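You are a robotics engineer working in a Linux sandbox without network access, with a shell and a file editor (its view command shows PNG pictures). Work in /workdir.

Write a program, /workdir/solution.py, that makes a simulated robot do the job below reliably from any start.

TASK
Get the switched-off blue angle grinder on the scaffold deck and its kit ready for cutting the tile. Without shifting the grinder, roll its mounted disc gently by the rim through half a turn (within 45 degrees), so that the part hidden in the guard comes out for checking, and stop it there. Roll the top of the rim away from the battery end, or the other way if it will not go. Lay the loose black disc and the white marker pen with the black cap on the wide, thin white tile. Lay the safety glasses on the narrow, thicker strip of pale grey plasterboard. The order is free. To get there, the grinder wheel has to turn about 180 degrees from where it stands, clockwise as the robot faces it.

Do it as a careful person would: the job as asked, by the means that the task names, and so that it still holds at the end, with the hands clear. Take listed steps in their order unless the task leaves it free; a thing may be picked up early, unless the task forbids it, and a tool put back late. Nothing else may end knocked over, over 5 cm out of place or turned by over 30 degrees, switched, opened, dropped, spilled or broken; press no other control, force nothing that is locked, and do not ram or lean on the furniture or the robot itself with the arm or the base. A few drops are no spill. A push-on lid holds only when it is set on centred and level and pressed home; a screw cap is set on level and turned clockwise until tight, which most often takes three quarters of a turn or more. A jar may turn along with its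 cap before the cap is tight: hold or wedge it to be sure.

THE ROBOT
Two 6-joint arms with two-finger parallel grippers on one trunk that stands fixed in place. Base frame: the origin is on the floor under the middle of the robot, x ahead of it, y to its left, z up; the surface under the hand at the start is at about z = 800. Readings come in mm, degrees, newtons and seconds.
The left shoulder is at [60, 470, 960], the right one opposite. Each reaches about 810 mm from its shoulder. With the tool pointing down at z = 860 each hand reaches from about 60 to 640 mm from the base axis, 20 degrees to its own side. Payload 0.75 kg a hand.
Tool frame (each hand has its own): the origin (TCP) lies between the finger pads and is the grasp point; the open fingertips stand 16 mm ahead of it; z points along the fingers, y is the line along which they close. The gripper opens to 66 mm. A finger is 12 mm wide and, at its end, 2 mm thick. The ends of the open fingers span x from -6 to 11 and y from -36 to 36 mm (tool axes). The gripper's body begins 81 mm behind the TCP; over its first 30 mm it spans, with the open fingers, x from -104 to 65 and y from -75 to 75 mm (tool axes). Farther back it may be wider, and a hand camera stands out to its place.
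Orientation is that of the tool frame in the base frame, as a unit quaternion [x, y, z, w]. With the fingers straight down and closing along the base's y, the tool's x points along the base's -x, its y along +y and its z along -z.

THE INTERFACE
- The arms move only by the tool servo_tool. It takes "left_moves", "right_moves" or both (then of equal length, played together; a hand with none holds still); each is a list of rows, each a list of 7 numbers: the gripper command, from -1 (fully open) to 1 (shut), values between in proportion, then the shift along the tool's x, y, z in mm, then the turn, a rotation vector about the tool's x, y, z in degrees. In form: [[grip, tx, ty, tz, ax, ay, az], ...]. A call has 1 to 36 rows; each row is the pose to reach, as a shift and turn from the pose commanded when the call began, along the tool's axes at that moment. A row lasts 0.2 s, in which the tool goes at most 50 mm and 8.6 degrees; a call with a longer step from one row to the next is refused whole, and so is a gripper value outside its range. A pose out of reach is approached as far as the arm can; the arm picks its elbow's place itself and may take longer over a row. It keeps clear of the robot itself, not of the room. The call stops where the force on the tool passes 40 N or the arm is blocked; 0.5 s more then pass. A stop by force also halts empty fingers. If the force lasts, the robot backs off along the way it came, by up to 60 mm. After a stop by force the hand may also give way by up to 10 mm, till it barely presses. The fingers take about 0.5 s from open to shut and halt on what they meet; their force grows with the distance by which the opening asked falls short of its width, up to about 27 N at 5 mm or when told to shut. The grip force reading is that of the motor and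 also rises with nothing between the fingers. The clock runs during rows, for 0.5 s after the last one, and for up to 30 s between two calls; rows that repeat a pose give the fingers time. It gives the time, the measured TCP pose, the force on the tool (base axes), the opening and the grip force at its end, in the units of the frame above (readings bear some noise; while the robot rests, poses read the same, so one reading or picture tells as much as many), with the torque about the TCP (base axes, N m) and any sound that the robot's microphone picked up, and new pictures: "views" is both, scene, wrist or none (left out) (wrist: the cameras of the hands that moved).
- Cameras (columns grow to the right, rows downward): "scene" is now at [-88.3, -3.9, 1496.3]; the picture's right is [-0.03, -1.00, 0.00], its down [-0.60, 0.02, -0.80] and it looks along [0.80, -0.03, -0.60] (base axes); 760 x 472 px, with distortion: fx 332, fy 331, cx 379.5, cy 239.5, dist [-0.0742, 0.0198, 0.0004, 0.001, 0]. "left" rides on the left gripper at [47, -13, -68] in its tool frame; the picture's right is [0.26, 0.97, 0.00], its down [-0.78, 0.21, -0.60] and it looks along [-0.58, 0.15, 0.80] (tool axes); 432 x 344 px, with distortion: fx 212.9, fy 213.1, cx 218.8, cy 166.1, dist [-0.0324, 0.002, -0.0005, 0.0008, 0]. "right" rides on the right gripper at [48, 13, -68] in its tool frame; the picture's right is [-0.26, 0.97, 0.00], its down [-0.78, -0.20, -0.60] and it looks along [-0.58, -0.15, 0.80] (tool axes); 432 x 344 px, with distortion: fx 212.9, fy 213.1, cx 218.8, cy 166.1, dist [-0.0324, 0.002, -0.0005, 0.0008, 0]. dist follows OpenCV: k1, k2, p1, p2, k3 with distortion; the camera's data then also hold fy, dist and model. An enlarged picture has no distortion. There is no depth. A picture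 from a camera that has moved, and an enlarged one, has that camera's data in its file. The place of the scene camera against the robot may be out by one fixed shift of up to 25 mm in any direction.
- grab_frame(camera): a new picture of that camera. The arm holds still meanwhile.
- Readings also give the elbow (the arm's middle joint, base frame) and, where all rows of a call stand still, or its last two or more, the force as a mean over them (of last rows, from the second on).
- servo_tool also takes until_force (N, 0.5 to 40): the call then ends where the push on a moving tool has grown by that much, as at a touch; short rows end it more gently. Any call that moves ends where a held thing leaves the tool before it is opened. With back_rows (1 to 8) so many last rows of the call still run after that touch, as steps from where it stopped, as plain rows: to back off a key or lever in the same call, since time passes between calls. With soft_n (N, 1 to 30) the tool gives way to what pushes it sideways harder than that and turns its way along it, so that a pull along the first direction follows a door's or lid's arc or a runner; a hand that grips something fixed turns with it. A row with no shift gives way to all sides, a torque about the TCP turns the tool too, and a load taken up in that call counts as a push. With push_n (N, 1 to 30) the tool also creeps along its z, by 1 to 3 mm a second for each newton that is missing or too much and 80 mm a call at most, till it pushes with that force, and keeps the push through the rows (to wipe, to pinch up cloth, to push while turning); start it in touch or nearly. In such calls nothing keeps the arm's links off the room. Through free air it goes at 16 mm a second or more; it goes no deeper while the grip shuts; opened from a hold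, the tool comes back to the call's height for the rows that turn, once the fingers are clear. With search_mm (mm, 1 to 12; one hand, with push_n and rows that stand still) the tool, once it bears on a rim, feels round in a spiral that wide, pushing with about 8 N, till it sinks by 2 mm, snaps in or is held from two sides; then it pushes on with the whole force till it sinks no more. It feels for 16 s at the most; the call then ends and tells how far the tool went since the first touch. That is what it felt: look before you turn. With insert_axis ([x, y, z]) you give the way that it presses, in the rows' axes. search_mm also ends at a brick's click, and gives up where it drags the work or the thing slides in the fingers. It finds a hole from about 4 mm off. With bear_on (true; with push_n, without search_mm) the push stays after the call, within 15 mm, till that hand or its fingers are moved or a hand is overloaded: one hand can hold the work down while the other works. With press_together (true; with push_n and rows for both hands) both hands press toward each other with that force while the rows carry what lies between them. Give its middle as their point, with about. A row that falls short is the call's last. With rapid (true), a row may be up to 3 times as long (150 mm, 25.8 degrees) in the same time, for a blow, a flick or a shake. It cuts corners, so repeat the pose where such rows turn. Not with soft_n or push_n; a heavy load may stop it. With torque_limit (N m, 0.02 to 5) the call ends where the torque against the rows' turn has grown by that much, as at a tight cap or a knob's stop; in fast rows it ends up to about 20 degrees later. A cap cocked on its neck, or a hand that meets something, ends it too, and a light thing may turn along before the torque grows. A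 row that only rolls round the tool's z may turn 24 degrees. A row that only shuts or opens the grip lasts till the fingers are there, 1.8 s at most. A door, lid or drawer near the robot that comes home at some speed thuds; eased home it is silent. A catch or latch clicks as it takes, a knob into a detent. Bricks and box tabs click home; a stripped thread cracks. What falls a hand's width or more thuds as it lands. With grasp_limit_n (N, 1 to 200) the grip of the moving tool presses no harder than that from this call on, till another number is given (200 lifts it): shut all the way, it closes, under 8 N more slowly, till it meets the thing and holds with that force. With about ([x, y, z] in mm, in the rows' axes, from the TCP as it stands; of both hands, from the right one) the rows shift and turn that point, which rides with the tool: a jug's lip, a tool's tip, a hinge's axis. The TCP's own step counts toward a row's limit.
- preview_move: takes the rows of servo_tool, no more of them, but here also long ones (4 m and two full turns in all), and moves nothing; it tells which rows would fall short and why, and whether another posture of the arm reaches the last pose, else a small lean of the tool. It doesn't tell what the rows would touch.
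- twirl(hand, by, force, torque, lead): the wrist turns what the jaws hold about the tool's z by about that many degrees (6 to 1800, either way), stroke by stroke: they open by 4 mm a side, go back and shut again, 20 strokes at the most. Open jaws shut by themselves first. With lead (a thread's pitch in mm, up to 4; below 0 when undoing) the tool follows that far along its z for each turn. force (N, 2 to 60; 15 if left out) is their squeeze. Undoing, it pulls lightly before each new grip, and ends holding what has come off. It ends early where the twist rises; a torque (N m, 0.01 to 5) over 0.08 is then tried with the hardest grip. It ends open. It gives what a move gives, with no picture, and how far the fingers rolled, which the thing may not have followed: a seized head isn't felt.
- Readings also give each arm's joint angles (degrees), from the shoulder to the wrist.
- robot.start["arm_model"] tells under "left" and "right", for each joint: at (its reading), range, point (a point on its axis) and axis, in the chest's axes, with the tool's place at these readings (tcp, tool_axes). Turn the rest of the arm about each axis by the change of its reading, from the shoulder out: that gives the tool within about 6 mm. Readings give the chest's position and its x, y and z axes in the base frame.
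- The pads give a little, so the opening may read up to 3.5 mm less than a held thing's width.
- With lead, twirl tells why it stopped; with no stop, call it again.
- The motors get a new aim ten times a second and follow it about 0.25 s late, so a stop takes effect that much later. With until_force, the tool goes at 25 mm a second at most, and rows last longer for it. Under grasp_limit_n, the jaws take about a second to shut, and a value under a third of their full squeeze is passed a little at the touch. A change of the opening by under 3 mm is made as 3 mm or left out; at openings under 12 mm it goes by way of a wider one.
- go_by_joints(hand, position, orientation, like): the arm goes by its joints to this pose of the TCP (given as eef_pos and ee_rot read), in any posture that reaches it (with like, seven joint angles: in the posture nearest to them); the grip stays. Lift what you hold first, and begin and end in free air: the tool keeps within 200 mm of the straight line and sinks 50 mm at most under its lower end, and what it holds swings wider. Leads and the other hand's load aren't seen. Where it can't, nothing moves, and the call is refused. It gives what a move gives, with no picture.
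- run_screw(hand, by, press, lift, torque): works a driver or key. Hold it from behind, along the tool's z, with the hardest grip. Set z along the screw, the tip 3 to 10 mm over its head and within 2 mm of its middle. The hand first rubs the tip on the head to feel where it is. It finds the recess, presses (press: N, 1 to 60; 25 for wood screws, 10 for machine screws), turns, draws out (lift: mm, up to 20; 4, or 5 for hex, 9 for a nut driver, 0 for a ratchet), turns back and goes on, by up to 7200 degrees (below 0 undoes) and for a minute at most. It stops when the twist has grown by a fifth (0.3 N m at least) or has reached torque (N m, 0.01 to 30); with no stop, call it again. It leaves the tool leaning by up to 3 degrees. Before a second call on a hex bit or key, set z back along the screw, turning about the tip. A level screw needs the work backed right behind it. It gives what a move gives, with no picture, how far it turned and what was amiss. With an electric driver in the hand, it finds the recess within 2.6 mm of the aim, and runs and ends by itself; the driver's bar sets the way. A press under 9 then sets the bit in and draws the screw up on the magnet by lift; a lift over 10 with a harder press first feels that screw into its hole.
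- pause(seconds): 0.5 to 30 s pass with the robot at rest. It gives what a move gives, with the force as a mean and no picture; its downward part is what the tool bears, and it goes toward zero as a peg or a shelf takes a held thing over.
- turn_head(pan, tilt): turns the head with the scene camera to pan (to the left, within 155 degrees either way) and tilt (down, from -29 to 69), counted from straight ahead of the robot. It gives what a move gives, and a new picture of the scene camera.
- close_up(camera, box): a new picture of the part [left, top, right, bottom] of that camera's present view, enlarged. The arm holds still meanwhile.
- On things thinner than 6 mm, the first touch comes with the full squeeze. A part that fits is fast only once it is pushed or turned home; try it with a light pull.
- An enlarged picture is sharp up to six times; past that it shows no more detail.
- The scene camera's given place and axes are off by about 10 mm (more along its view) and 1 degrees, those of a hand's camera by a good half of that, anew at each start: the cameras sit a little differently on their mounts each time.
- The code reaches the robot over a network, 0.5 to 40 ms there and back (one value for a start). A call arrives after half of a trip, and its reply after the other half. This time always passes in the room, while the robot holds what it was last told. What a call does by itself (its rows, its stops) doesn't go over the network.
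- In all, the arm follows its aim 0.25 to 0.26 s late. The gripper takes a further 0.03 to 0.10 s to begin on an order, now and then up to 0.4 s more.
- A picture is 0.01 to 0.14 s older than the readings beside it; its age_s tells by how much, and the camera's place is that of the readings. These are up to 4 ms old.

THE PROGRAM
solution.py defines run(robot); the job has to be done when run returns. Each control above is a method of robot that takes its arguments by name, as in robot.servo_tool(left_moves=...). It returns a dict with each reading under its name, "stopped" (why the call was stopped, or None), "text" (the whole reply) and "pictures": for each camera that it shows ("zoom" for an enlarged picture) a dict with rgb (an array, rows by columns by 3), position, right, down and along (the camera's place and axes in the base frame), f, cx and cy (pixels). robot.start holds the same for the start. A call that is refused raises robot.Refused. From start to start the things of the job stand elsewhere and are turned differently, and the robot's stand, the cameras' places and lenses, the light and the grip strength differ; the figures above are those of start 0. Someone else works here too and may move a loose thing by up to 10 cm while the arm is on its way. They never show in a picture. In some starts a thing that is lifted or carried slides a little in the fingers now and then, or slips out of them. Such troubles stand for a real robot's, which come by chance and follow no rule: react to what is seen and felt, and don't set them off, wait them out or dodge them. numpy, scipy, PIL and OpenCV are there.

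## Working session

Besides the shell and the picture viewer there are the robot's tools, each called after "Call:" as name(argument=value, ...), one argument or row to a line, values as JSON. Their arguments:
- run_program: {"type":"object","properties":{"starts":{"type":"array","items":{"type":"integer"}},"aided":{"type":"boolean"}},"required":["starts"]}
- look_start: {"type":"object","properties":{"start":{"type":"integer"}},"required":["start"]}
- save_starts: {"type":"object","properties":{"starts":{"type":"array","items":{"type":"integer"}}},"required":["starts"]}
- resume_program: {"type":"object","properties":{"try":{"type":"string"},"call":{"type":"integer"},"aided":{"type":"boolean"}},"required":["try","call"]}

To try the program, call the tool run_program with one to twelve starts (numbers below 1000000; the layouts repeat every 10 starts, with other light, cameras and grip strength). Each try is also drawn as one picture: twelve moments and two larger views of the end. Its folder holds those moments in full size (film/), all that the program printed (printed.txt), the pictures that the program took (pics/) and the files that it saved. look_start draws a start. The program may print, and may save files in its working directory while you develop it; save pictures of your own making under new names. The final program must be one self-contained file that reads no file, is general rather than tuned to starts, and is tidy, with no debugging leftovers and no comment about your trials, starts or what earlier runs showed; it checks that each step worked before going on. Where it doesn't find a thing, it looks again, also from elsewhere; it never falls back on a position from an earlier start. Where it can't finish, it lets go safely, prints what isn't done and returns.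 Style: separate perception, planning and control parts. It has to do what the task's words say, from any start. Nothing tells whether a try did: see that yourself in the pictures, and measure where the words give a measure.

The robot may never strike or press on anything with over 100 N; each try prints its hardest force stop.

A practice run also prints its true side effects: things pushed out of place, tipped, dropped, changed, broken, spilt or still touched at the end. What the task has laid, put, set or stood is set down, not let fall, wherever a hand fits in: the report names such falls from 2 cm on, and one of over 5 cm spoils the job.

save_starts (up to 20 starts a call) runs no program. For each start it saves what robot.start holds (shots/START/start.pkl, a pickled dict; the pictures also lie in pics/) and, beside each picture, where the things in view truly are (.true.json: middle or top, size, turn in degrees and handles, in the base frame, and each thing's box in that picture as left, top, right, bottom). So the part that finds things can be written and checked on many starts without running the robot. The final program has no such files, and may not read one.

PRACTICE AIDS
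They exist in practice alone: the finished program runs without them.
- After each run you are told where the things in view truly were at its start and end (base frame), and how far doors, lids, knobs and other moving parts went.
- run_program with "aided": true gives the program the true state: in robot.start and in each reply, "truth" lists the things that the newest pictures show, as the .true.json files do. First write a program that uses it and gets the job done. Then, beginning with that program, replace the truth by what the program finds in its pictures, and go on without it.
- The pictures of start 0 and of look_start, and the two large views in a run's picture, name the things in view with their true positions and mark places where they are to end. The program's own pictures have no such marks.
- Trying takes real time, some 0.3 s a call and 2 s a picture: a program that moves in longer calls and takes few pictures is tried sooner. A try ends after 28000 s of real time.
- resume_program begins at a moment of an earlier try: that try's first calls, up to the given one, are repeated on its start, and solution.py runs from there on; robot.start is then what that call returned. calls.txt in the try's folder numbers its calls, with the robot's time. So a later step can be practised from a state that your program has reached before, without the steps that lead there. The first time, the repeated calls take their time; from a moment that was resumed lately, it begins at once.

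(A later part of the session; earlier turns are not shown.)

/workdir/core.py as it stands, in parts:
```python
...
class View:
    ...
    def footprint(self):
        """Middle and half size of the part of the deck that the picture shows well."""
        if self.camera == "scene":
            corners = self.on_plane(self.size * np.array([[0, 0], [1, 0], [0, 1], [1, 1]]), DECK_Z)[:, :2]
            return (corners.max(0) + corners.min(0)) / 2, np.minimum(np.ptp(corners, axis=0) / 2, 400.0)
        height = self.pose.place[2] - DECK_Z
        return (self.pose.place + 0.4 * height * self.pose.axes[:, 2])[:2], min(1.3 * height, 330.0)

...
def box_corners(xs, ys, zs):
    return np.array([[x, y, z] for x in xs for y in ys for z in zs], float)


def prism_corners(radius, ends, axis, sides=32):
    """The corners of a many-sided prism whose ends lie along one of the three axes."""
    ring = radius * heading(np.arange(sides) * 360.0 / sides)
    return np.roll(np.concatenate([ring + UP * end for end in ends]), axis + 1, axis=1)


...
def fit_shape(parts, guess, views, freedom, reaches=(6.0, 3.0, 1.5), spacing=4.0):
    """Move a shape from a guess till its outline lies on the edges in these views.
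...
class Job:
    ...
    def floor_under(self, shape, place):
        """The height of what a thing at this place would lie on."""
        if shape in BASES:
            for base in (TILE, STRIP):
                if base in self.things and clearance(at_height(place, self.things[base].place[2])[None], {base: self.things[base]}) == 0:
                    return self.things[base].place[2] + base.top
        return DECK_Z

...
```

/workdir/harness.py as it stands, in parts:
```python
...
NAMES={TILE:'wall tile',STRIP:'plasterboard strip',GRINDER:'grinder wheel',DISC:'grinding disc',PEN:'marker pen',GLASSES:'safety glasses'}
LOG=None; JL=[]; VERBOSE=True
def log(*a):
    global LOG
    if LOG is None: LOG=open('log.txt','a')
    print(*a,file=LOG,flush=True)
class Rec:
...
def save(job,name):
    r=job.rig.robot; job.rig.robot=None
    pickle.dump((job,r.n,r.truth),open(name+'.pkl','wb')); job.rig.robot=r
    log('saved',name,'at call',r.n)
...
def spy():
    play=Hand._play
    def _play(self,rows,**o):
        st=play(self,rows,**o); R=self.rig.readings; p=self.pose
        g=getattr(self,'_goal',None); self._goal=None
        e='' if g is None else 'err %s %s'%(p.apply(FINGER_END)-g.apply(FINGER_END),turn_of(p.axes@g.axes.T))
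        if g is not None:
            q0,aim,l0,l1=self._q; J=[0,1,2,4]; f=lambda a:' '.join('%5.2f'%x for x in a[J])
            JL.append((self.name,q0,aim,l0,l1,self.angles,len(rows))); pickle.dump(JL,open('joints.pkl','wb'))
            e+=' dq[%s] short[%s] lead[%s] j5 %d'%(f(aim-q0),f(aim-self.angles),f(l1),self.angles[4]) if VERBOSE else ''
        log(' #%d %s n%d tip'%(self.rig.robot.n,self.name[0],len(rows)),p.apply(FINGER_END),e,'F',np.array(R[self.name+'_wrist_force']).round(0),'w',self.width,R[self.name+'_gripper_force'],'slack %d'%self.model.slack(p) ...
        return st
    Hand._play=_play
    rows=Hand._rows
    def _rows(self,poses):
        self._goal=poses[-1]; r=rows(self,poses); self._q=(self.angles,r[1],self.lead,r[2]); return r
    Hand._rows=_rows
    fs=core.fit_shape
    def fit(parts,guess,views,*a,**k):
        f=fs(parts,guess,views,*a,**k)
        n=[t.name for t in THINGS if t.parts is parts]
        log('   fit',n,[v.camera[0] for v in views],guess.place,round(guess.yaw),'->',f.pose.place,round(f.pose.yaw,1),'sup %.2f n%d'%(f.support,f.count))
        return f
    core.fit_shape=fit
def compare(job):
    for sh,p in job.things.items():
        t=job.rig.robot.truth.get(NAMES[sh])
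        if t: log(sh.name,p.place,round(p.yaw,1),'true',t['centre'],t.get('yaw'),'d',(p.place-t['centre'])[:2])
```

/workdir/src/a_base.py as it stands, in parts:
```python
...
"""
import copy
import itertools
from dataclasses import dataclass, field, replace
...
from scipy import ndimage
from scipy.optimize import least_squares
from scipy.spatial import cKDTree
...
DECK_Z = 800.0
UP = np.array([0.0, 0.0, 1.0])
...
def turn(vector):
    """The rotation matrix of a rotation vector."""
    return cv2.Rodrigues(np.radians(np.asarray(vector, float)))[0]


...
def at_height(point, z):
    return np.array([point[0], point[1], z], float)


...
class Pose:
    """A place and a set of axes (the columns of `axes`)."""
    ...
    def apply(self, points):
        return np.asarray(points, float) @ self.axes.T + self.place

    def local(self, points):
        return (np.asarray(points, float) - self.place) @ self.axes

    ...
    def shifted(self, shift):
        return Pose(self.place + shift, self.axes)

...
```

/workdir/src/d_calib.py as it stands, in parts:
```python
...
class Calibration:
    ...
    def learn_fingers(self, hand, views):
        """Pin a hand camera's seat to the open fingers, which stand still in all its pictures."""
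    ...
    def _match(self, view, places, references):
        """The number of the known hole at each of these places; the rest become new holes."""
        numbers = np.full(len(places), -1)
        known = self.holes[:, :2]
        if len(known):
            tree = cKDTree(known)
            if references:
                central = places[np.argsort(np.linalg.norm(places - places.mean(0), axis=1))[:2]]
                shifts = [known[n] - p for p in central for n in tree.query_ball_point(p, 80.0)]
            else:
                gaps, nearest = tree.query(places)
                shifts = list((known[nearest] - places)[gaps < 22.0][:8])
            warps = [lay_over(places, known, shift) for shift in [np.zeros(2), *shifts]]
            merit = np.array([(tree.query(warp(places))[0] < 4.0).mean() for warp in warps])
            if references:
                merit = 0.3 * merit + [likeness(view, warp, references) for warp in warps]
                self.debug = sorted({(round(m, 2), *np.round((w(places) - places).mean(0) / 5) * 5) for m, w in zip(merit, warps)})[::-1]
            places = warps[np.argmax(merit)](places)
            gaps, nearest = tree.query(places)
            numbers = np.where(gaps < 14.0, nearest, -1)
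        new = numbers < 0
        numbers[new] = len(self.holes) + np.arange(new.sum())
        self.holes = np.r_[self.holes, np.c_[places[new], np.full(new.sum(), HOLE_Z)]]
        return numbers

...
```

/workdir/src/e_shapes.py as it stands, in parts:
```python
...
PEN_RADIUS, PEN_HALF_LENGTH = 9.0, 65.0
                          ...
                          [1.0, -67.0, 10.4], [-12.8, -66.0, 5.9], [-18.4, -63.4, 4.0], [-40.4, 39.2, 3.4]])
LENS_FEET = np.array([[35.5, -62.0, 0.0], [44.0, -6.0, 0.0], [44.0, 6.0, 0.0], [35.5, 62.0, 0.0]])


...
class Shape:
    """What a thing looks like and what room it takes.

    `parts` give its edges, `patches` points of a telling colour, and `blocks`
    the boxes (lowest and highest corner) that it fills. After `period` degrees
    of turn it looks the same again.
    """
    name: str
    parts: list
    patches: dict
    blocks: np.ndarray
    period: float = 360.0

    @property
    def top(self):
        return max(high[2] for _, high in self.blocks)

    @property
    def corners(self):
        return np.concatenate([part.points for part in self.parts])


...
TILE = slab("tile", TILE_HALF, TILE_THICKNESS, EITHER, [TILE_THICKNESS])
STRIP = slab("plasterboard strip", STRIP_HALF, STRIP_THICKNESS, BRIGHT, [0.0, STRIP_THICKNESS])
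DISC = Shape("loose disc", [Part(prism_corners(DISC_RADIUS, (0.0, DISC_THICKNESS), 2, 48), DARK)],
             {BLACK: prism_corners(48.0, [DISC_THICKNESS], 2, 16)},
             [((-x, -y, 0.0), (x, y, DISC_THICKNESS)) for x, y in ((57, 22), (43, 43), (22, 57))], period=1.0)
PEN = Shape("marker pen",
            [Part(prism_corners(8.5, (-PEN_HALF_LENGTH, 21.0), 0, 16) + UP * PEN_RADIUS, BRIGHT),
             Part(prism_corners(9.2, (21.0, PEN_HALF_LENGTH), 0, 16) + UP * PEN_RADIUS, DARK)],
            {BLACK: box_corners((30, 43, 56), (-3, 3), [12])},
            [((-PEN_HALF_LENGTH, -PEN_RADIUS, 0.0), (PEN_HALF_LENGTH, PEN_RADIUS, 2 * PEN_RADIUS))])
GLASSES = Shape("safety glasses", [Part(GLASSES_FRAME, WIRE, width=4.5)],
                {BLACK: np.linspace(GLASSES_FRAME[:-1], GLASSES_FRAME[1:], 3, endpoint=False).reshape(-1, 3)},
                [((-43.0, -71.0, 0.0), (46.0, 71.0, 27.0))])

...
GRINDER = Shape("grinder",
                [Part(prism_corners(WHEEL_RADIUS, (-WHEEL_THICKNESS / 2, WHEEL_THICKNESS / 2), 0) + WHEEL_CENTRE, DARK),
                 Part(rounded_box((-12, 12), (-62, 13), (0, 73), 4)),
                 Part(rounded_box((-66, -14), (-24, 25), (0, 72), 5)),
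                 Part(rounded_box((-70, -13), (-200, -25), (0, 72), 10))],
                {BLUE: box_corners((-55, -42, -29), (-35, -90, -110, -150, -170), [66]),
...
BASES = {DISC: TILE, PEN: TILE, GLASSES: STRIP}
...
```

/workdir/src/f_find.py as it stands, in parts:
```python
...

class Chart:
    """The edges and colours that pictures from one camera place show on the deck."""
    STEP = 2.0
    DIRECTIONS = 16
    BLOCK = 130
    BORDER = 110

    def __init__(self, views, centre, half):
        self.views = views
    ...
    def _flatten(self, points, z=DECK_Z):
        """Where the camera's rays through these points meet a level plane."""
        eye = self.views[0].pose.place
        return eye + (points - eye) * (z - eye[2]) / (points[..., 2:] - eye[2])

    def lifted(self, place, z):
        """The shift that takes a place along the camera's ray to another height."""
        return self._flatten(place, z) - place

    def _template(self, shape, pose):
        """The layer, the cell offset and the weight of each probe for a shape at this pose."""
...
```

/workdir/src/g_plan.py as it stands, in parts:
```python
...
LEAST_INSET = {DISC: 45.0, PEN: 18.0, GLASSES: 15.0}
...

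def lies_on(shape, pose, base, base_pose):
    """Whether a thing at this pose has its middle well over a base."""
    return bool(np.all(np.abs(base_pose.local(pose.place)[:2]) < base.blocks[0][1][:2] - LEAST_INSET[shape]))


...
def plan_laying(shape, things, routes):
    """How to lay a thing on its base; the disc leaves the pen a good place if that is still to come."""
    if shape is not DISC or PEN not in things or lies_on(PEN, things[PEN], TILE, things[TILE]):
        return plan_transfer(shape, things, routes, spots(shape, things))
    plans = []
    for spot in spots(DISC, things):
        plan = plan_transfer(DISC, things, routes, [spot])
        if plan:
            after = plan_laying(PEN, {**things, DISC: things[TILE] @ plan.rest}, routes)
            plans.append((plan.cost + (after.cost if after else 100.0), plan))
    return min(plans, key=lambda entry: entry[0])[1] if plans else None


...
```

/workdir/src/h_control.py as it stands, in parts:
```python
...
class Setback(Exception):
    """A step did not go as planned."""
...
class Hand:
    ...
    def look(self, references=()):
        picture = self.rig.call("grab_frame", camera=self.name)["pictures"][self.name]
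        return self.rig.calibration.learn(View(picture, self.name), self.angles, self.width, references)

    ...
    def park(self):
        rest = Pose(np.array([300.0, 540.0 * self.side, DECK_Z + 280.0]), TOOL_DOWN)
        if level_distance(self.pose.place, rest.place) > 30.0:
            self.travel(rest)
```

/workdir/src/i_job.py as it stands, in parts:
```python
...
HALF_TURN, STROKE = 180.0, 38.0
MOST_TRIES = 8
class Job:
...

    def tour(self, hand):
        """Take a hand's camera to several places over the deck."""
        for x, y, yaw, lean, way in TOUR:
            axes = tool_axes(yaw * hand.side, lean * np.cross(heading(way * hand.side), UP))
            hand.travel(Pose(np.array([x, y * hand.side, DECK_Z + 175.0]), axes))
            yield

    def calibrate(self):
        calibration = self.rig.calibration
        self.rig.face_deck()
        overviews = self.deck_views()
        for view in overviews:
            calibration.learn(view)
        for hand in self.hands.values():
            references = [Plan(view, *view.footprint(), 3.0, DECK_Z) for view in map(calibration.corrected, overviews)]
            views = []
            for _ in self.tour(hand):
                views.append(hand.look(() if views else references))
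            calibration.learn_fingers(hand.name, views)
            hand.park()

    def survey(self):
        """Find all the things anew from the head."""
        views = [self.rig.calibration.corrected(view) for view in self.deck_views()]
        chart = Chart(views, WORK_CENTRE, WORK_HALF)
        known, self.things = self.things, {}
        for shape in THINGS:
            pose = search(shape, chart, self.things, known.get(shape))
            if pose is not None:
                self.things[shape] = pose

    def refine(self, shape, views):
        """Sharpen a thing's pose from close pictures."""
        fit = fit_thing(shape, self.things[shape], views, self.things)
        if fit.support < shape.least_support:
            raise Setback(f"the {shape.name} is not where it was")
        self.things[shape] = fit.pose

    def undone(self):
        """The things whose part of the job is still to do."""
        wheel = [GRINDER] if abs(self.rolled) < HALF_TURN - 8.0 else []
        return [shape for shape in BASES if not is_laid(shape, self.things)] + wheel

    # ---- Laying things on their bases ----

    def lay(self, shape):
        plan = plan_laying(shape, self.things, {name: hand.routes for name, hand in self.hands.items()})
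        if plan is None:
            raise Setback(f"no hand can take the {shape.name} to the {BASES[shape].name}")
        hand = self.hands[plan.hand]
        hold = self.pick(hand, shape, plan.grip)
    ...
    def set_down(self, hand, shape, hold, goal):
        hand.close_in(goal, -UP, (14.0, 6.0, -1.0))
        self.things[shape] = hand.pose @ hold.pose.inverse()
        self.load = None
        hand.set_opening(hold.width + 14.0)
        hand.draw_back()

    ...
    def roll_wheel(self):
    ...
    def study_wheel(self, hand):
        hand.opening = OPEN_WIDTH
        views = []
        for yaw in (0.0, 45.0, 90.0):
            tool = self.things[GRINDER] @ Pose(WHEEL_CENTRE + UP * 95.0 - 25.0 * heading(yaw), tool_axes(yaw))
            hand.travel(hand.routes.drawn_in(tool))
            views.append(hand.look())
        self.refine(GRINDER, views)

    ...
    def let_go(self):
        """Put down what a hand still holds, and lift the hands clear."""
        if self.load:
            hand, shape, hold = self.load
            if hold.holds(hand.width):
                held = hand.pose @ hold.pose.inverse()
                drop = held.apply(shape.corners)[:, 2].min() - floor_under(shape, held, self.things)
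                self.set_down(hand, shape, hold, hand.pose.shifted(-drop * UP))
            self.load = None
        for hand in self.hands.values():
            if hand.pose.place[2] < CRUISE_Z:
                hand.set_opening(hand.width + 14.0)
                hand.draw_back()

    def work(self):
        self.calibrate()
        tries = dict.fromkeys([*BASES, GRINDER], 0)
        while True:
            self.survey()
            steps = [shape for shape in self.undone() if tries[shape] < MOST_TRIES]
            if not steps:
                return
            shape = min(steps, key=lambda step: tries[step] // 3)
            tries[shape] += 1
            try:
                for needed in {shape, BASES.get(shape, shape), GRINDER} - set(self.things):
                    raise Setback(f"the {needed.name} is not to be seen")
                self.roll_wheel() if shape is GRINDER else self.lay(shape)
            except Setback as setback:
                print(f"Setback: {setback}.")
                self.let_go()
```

View /workdir/tmp/m.png

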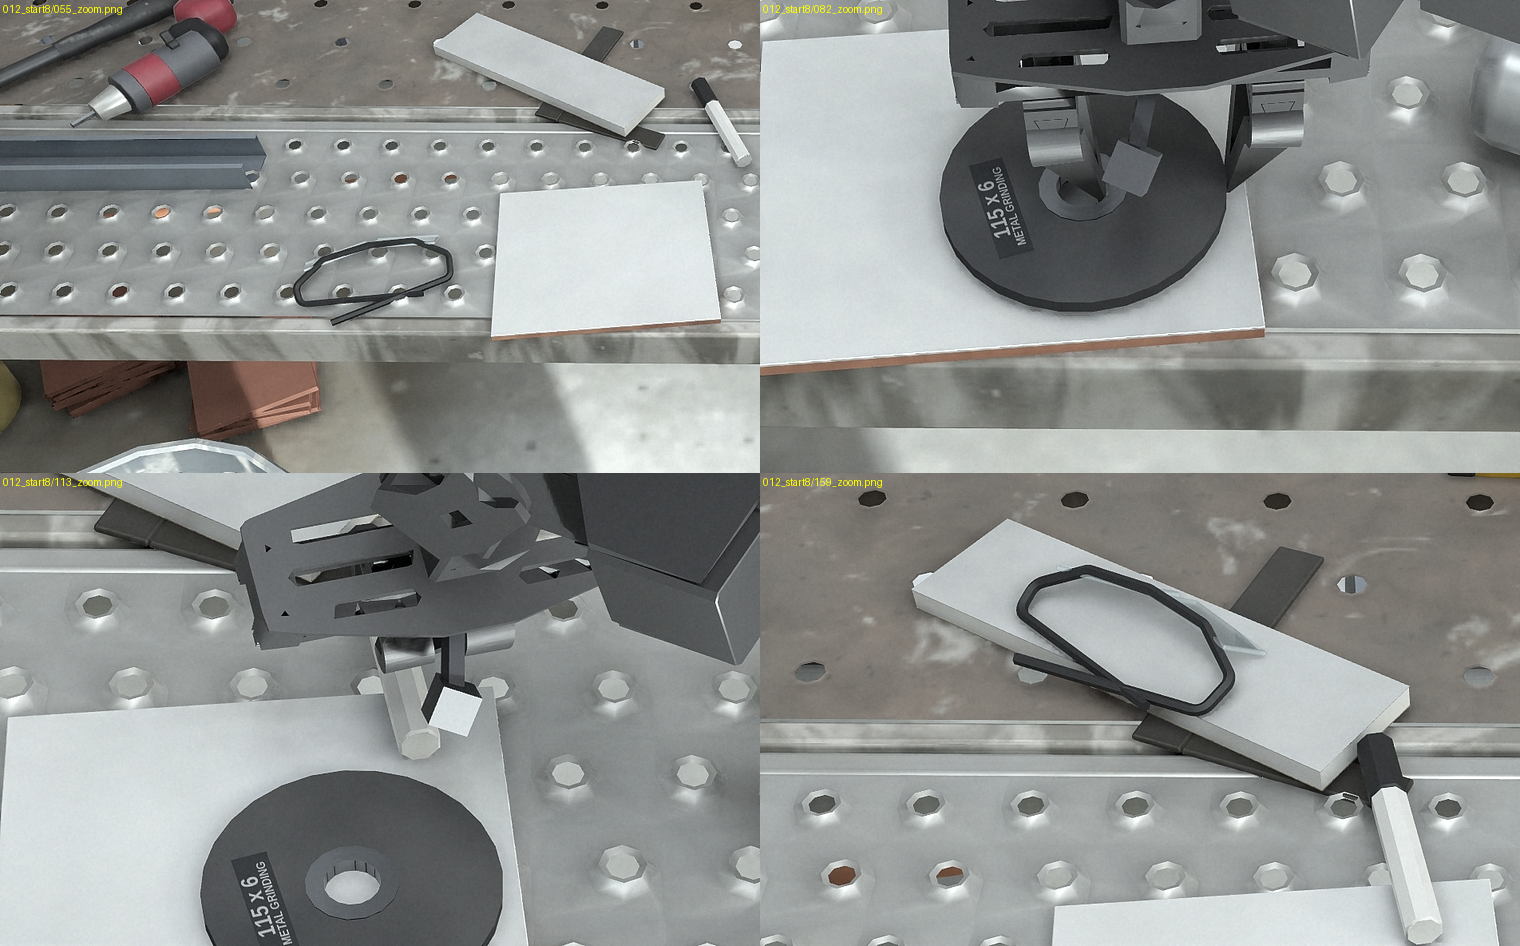

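```bash
cd /workdir && python3 - <<'EOF'
import re
def sub(f,a,b,cnt=1):
    s=open(f).read(); assert a in s,(f,a); open(f,'w').write(s.replace(a,b,cnt))
sub('src/a_base.py','import copy\n','import contextlib\nimport copy\n')
sub('src/a_base.py','import least_squares','import least_squares, linprog')
sub('src/d_calib.py',"""                self.debug = sorted({(round(m, 2), *np.round((w(places) - places).mean(0) / 5) * 5) for m, w in zip(merit, warps)})[::-1]\n""","")
sub('src/e_shapes.py',"""LENS_FEET = np.array([[35.5, -62.0, 0.0], [44.0, -6.0, 0.0], [44.0, 6.0, 0.0], [35.5, 62.0, 0.0]])\n""","")
sub('src/e_shapes.py','''the boxes (lowest and highest corner) that it fills. After `period` degrees
    of turn it looks the same again.
''','''the boxes (lowest and highest corner) that it fills. After `period` degrees
    of turn it looks the same again. A thing that may lie on others has a `sole`.
''')
sub('src/e_shapes.py','''    period: float = 360.0
''','''    period: float = 360.0
    sole: np.ndarray = None
''')
sub('src/e_shapes.py','''((57, 22), (43, 43), (22, 57))], period=1.0)''','''((57, 22), (43, 43), (22, 57))], period=1.0,
             sole=np.r_[prism_corners(56.0, [0.0], 2, 24), prism_corners(30.0, [0.0], 2, 12)])''')
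sub('src/e_shapes.py','''(PEN_HALF_LENGTH, PEN_RADIUS, 2 * PEN_RADIUS))])''','''(PEN_HALF_LENGTH, PEN_RADIUS, 2 * PEN_RADIUS))],
            sole=box_corners(np.linspace(-63, 63, 22), [0], [0]))''')
sub('src/e_shapes.py','''[((-43.0, -71.0, 0.0), (46.0, 71.0, 27.0))])''','''[((-43.0, -71.0, 0.0), (46.0, 71.0, 27.0))],
                sole=box_corners(np.linspace(-30, 40, 8), np.linspace(-60, 60, 7), [0]))''')
sub('src/f_find.py','''    def lifted(self, place, z):
        """The shift that takes a place along the camera's ray to another height."""
        return self._flatten(place, z) - place

''','')
s=open('src/f_find.py').read().rstrip('\n')+'''


def settled(shape, pose, things):
    """How a thing at this place and heading comes to rest on the deck and on the flat things there."""
    level = Pose.level(pose.place, pose.yaw)
    floors = np.full(len(shape.sole), DECK_Z)
    for other in {TILE, STRIP, DISC} & set(things) - {shape}:
        points = things[other].local(level.apply(shape.sole))
        for low, high in other.blocks:
            over = np.all((points[:, :2] > low[:2]) & (points[:, :2] < high[:2]), axis=1)
            floors[over] = np.maximum(floors[over], things[other].place[2] + high[2])
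    terms = np.c_[shape.sole[:, :2], np.ones(len(floors))]
    rise_x, rise_y, z = linprog([0.0, 0.0, 1.0], A_ub=-terms, b_ub=-floors, bounds=(None, None)).x
    return Pose(at_height(pose.place, z), level.axes @ turn(np.degrees(np.arctan([rise_y, -rise_x, 0.0]))))


def along_sight(pose, view, z):
    """A pose moved to another height so that it keeps its place in a view."""
    ray = pose.place - view.pose.place
    return pose.shifted(ray * (z - pose.place[2]) / ray[2])


def fit_thing(shape, guess, views, things, rise=0.1):
    """Fit a thing that is at rest; its height may be off by about `rise`."""
    for reaches in ((6.0, 3.0), (3.0, 1.5)):
        if shape.sole is not None:
            rest = settled(shape, guess, things)
            guess = Pose(along_sight(guess, views[0], rest.place[2]).place, rest.axes)
        fit = fit_shape(shape.parts, guess, views, np.r_[0.01, 0.01, 3.5, 7.0, 7.0, rise], reaches)
        guess = fit.pose
    return fit


def search(shape, chart, things, known=None):
    """Where a chart shows a thing, or None; `known` is where it was last."""
    guesses = chart.guesses(shape)
    if known is not None:
        guesses = [(score, along_sight(pose, chart.views[0], known.place[2])) for score, pose in guesses]
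    fits = [(score, fit_thing(shape, pose, chart.views, things)) for score, pose in guesses]
    score, fit = max(fits, key=lambda entry: entry[0] + entry[1].support)
    if score + fit.support > LEAST_MERIT:
        return fit.pose
    if known is not None:
        fit = fit_thing(shape, known, chart.views, things)
        if fit.support > LEAST_SUPPORT:
            return fit.pose
    return None


'''
s=s.replace('''class Chart:''','''LEAST_SUPPORT, LEAST_MERIT = 0.55, 1.3


class Chart:''',1)
open('src/f_find.py','w').write(s)

sub('src/g_plan.py','''def lies_on(shape, pose, base, base_pose):
    """Whether a thing at this pose has its middle well over a base."""
    return bool(np.all(np.abs(base_pose.local(pose.place)[:2]) < base.blocks[0][1][:2] - LEAST_INSET[shape]))
''','''def is_laid(shape, things):
    """Whether a thing lies flat on its base, with its middle well inside the edges."""
    base = BASES[shape]
    if shape not in things or base not in things:
        return False
    middle = things[base].local(settled(shape, things[shape], things).place)
    corner = base.blocks[0][1]
    return bool(np.all(np.abs(middle[:2]) < corner[:2] - LEAST_INSET[shape]) and abs(middle[2] - corner[2]) < 1.0)
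''')
sub('src/g_plan.py','lies_on(PEN, things[PEN], TILE, things[TILE])','is_laid(PEN, things)')

s=open('src/i_job.py').read()
s=s.replace('''                self.things[shape] = pose

    def refine(self, shape, views):
        """Sharpen a thing's pose from close pictures."""
        fit = fit_thing(shape, self.things[shape], views, self.things)
        if fit.support < shape.least_support:''','''                self.things[shape] = pose
        if len(self.things) < len(THINGS):
            self.seek(known)

    def seek(self, known):
        """Look through the hands' cameras for what the head does not show."""
        for hand in self.hands.values():
            for view in self.tour(hand):
                chart = Chart([view], *view.footprint())
                for shape in (shape for shape in THINGS if shape not in self.things):
                    pose = search(shape, chart, self.things, known.get(shape))
                    if pose is not None:
                        self.things[shape] = pose
                if len(self.things) == len(THINGS):
                    return
            hand.park()

    def refine(self, shape, views, rise=0.1):
        """Sharpen a thing's pose from close pictures."""
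        fit = fit_thing(shape, self.things[shape], views, self.things, rise)
        if fit.support < LEAST_SUPPORT:''')
s=s.replace('''    def tour(self, hand):
        """Take a hand's camera to several places over the deck."""''','''    def tour(self, hand, references=()):
        """Views of a hand's camera from several places over the deck."""''')
s=s.replace('''DECK_Z + 175.0]), axes))
            yield
''','''DECK_Z + 175.0]), axes))
            yield hand.look(references)
            references = ()
''')
s=s.replace('''            views = []
            for _ in self.tour(hand):
                views.append(hand.look(() if views else references))
            calibration.learn_fingers(hand.name, views)
''','''            calibration.learn_fingers(hand.name, list(self.tour(hand, references)))
''')
s=s.replace("self.refine(GRINDER, views)","self.refine(GRINDER, views, rise=2.0)")
s=s.replace('''                drop = held.apply(shape.corners)[:, 2].min() - floor_under(shape, held, self.things)
                self.set_down(hand, shape, hold, hand.pose.shifted(-drop * UP))''','''                self.set_down(hand, shape, hold, hand.pose.shifted(settled(shape, held, self.things).place - held.place))''')
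s=s[:s.index("    def work(self):")]+'''    def attempt(self, step, *arguments):
        """Run a step and tell whether it went through; after a setback, let go safely."""
        try:
            step(*arguments)
            return True
        except Setback as setback:
            print(f"Setback: {setback}.")
        with contextlib.suppress(Setback):
            self.let_go()
        return False

    def persist(self, step):
        return any(self.attempt(step) for _ in range(3))

    def see_to(self, shape):
        """Do one thing's part of the job."""
        for needed in (shape, BASES.get(shape, shape), GRINDER):
            if needed not in self.things:
                raise Setback(f"the {needed.name} is not to be seen")
        if shape is GRINDER:
            self.roll_wheel()
        else:
            self.lay(shape)

    def work(self):
        """Look, do a step that is still undone, and look again, till none is left."""
        if not self.persist(self.calibrate):
            return
        tries = dict.fromkeys([*BASES, GRINDER], 0)
        while self.persist(self.survey):
            steps = [shape for shape in self.undone() if tries[shape] < MOST_TRIES]
            if not steps:
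                return
            shape = min(steps, key=lambda step: tries[step] // 3)
            tries[shape] += 1
            self.attempt(self.see_to, shape)

    def report(self):
        undone = self.undone()
        for shape in undone:
            if shape is GRINDER:
                print(f"Not done: the wheel has turned by {abs(self.rolled):.0f} of {HALF_TURN:.0f} degrees.")
            else:
                print(f"Not done: the {shape.name} is not seen lying on the {BASES[shape].name}.")
        if not undone:
            print(f"Done: all three things are laid, and the wheel has turned by {abs(self.rolled):.0f} degrees.")


def run(robot):
    job = Job(robot)
    job.work()
    job.report()
'''
open('src/i_job.py','w').write(s)
EOF
./build.sh; export OMP_NUM_THREADS=1; python3 tp.py 0 1 2 3 4 5 6 7 8 9
```

```text
0 loose  r cost 0.6 [ 585. -358.  816.] yaw   15 lean  0 ytilt   0 slack  66 -> [429. -54. 823.] yaw  -63 lean  0 ytilt   0 slack  46 [-17. -32.] -135 3.2s
0 marker r cost 1.2 [ 625. -149.  819.] yaw   36 lean 25 ytilt   0 slack  37 -> [355. -39. 826.] yaw   87 lean 25 ytilt   0 slack 150 [ 0. 70.] 0 0.3s
0 safety l cost 1.0 [384. 330. 828.] yaw  -90 lean 40 ytilt  39 slack 365 -> [683. 131. 844.] yaw -115 lean 40 ytilt  39 slack  23 [ -0. -10.] 90 0.0s
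1 loose  r cost 0.9 [ 535. -358.  816.] yaw   14 lean  4 ytilt   0 slack  97 -> [378.  16. 823.] yaw  -68 lean  5 ytilt   0 slack  31 [-17. -32.] -165 3.4s
1 marker r cost 0.5 [ 545. -168.  818.] yaw   79 lean  4 ytilt   0 slack  43 -> [307.   8. 825.] yaw  -68 lean  5 ytilt   0 slack  52 [ 0. 70.] 0 0.5s
1 safety l cost 0.1 [413. 278. 828.] yaw   -2 lean 35 ytilt  35 slack 141 -> [620. 111. 844.] yaw -126 lean 35 ytilt  35 slack  52 [ -0. -10.] 90 0.0s
2 loose  r cost 0.7 [ 535. -308.  816.] yaw   15 lean  0 ytilt   0 slack 101 -> [323.  36. 823.] yaw  -29 lean  0 ytilt   0 slack  32 [-17.  32.] -120 3.4s
2 marker l cost 2.5 [537. -49. 819.] yaw  -35 lean 40 ytilt   0 slack  25 -> [422. 138. 826.] yaw  -74 lean 40 ytilt   0 slack 218 [  0. -70.] 180 0.3s
2 safety l cost 0.0 [385. 364. 828.] yaw  -55 lean 35 ytilt  34 slack 317 -> [633. 181. 844.] yaw -115 lean 35 ytilt  34 slack  76 [ -0. -10.] 90 0.0s
3 loose  r cost 0.6 [ 585. -358.  816.] yaw   15 lean  0 ytilt   0 slack  66 -> [405. -27. 823.] yaw -100 lean  0 ytilt   0 slack  40 [  0. -32.] 180 5.0s
3 marker r cost 2.1 [624. -64. 819.] yaw   24 lean 35 ytilt   0 slack  22 -> [337. -40. 826.] yaw   95 lean 35 ytilt   0 slack 177 [ 0. 70.] 180 0.3s
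3 safety l cost 0.8 [464. 237. 828.] yaw  -38 lean 40 ytilt -39 slack 103 -> [686. 138. 844.] yaw   64 lean 40 ytilt -39 slack  23 [ -0. -10.] 90 0.0s
4 loose  r cost 0.6 [ 517. -344.  816.] yaw   14 lean  0 ytilt   0 slack 127 -> [355.   2. 823.] yaw  163 lean  0 ytilt   0 slack  45 [-17.  32.] 180 2.6s
4 marker r cost 1.3 [ 634. -110.  819.] yaw   18 lean 35 ytilt   0 slack  38 -> [379. -70. 826.] yaw   -2 lean 35 ytilt   0 slack 151 [  0. -70.] 180 0.3s
4 safety l cost 0.2 [387. 272. 828.] yaw  -74 lean 40 ytilt  39 slack 297 -> [633.  81. 844.] yaw -115 lean 40 ytilt  39 slack  38 [ -0. -10.] 90 0.0s
5 loose  r cost 3.7 [ 581. -309.  818.] yaw   15 lean 19 ytilt   0 slack 126 -> [401.  69. 825.] yaw   35 lean 19 ytilt   0 slack  27 [ 17. -32.] 135 5.6s
5 marker r cost 3.0 [ 625. -129.  820.] yaw   35 lean 35 ytilt   5 slack  56 -> [464.  94. 827.] yaw   84 lean 37 ytilt -14 slack  32 [ 1. 63.] 165 0.3s
5 safety l cost 0.2 [427. 336. 828.] yaw  -49 lean 40 ytilt  39 slack 259 -> [683. 181. 844.] yaw -115 lean 40 ytilt  39 slack  46 [ -0. -10.] 90 0.0s
6 loose  r cost 2.9 [ 554. -216.  816.] yaw  -60 lean 14 ytilt   0 slack  43 -> [337.  89. 823.] yaw -140 lean 15 ytilt   0 slack  26 [ 17. -32.] 45 8.9s
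6 marker r cost 3.8 [556.  -0. 821.] yaw   36 lean 39 ytilt  20 slack  35 -> [420.  98. 829.] yaw   86 lean 35 ytilt  -5 slack  39 [ 0. 74.] 180 0.3s
6 safety l cost 0.1 [358. 321. 828.] yaw  -47 lean 35 ytilt -34 slack 215 -> [637. 238. 844.] yaw   64 lean 35 ytilt -34 slack  96 [ -0. -10.] 90 0.0s
7 loose  r cost 0.6 [ 535. -358.  816.] yaw   15 lean  0 ytilt   0 slack 115 -> [355.   3. 823.] yaw   -3 lean  0 ytilt   0 slack  45 [ 0. 32.] 0 3.5s
7 marker r cost 0.5 [ 596. -166.  819.] yaw   14 lean 14 ytilt   0 slack  36 -> [374. -63. 826.] yaw   11 lean 14 ytilt   0 slack 126 [  0. -70.] 0 0.4s
7 safety l cost 0.0 [344. 292. 828.] yaw  -51 lean 35 ytilt  34 slack 288 -> [633. 131. 844.] yaw -115 lean 35 ytilt  34 slack  51 [ -0. -10.] 90 0.0s
8 loose  r cost 2.3 [ 582. -309.  818.] yaw   14 lean 14 ytilt   0 slack 108 -> [413.  31. 825.] yaw   21 lean 14 ytilt   0 slack  32 [-17. -32.] 30 14.0s
8 marker l cost 7.3 [545. -27. 821.] yaw   26 lean 35 ytilt -29 slack  23 -> [357. 160. 830.] yaw    6 lean 19 ytilt   0 slack 210 [ 0. 74.] 0 0.4s
8 safety l cost 0.2 [400. 315. 828.] yaw  -66 lean 40 ytilt  39 slack 302 -> [683. 181. 844.] yaw -115 lean 40 ytilt  39 slack  46 [ -0. -10.] 90 0.0s
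9 loose  r cost 0.8 [ 535. -308.  816.] yaw   14 lean  4 ytilt   0 slack  83 -> [307.  52. 823.] yaw  -60 lean  5 ytilt   0 slack  34 [ 17. -32.] 60 3.3s
9 marker r cost 5.3 [613. -59. 821.] yaw  -34 lean 38 ytilt  25 slack  21 -> [436.  60. 830.] yaw   74 lean 30 ytilt   0 slack  47 [ 0. 74.] 0 0.3s
9 safety l cost 0.0 [396. 297. 828.] yaw  -47 lean 35 ytilt  35 slack 250 -> [620. 161. 844.] yaw -126 lean 35 ytilt  35 slack  76 [ -0. -10.] 90 0.0s
```

```bash
cd /workdir && cat >> harness.py <<'EOF'
def spy_job(checkpoints=True):
    sv=Job.survey; cnt=[0]
    def survey(self):
        t=time.process_time(); sv(self); log('===== survey t=%.0f cpu %.1f'%(self.rig.readings['t'],time.process_time()-t)); compare(self)
        log('   undone',[s.name for s in self.undone()])
        if checkpoints: save(self,'s%d'%cnt[0]); cnt[0]+=1
    Job.survey=survey
    for n in ('see_to','pick','carry','set_down','stroke','let_go','study_wheel','seek'):
        def w(f,n=n):
            def g(self,*a,**k):
                log('--',n,*[x.name if hasattr(x,'name') else x for x in a if hasattr(x,'name') or isinstance(x,float)])
                try: r=f(self,*a,**k)
                except Setback as e: log('   SETBACK in',n,':',e); raise
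                if n=='stroke': log('   gone %.1f rolled %.1f truth'%(r,self.rolled),{k:v for k,v in self.rig.robot.truth.get('grinder wheel',{}).items() if k not in('box','size','name')})
                return r
            return g
        setattr(Job,n,w(getattr(Job,n)))
    sr=core.search
    def search(shape,chart,things,known=None):
        g=chart.guesses(shape); chart.guesses=lambda s:g
        log('  search',shape.name,['%.2f'%s for s,_ in g])
        global QUIET
        r=sr(shape,chart,things,known); del chart.guesses
        return r
    core.search=search
    ft=core.fit_thing
    def fit_thing(shape,guess,views,*a,**k):
        f=ft(shape,guess,views,*a,**k)
        log('   fit',shape.name,''.join(v.camera[0] for v in views),guess.place,round(guess.yaw),'->',f.pose.place,round(f.pose.yaw,1),'sup %.2f n%d'%(f.support,f.count))
        return f
    core.fit_thing=fit_thing
EOF
python3 - <<'EOF'
s=open('/workdir/harness.py').read()
a=s.index("    fs=core.fit_shape"); b=s.index("def compare")
s=s[:a]+s[b:]
s=s.replace("VERBOSE=True","VERBOSE=False")
open('/workdir/harness.py','w').write(s)
EOF
cat > solution.py <<'EOF'
import sys; sys.path.insert(0,'/workdir')
from harness import *
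def run(robot):
    spy(); spy_job()
    core.run(Rec(robot))
EOF
cp solution.py full_dev.py; python3 -c "import solution"
```

```text
(no output)
```

Call:
run_program(
  starts=[0],
  aided=true,
)

```text
start 0: the program ran to its end; ended at 360 s after 221 calls; force stops 0; side effects: none; picture: runs/014_start0/film.png
truly, at the start (base frame, mm): grinder wheel middle [485.0, -198.0, 851.0], turned to -0.0 degrees (shut 0.0, open 360.0); grinding disc middle [572.0, -327.0, 803.0], turned 30.0 degrees; wall tile middle [426.0, -17.0, 803.0], turned 87.0 degrees; marker pen middle [646.0, -134.0, 809.0], turned 36.0 degrees; safety glasses middle [366.0, 325.0, 813.0], turned 83.0 degrees; plasterboard strip middle [673.0, 128.0, 810.0], turned -122.0 degrees; angle grinder switch middle [394.0, -298.0, 877.0], turned to -0.0 degrees (shut 0.0, open 60.0); angle grinder middle [396.0, -317.0, 836.0], turned 67.0 degrees; battery pack middle [336.0, -423.0, 845.0], turned 67.0 degrees; steel square middle [660.0, 36.0, 802.0], turned -22.0 degrees; pack A catch middle [316.0, -472.0, 844.0], turned to -0.0 degrees (shut 0.0, open 28.0)
truly, at the end (base frame, mm): grinder wheel middle [485.0, -198.0, 851.0], turned to 190.2 degrees (shut 0.0, open 360.0); grinding disc middle [452.0, -35.0, 810.0], turned -24.0 degrees; wall tile middle [426.0, -17.0, 803.0], turned 87.0 degrees; marker pen middle [351.0, -27.0, 816.0], turned 87.0 degrees; safety glasses middle [669.0, 132.0, 829.0], turned 54.0 degrees; plasterboard strip middle [673.0, 128.0, 810.0], turned -122.0 degrees; pack A catch middle [316.0, -472.0, 844.0], turned to -0.0 degrees (shut 0.0, open 28.0); battery pack middle [336.0, -423.0, 845.0], turned 67.0 degrees; angle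 grinder switch middle [394.0, -298.0, 877.0], turned to -0.0 degrees (shut 0.0, open 60.0); angle grinder middle [396.0, -317.0, 836.0], turned 67.0 degrees; cordless screwdriver chuck middle [596.0, 578.0, 824.0], turned to -0.0 degrees (shut 0.0, open 360.0); long stud offcut middle [514.0, 763.0, 815.0], turned -89.0 degrees; screwdriver direction switch middle [668.0, 531.0, 855.0], turned to -0.0 degrees (shut 0.0, open 60.0)
truly, parts that move: grinder wheel turns from 0 (shut) to 360 (open) degrees: -0 at the start, -0.3 to 190.2 on the way, 190.2 at the end; angle grinder switch turns from 0 (shut) to 60 (open) degrees: -0 at the start, -0 to -0 on the way, -0 at the end; pack A catch turns from 0 (shut) to 28 (open) degrees: -0 at the start, -0 to -0 on the way, -0 at the end; cordless screwdriver chuck turns from 0 (shut) to 360 (open) degrees: -0 at the start, -0 to -0 on the way, -0 at the end; screwdriver direction switch turns from 0 (shut) to 60 (open) degrees: -0 at the start, -0 to -0 on the way, -0 at the end
Setback: the loose disc is not where it was.
Done: all three things are laid, and the wheel has turned by 179 degrees.
```

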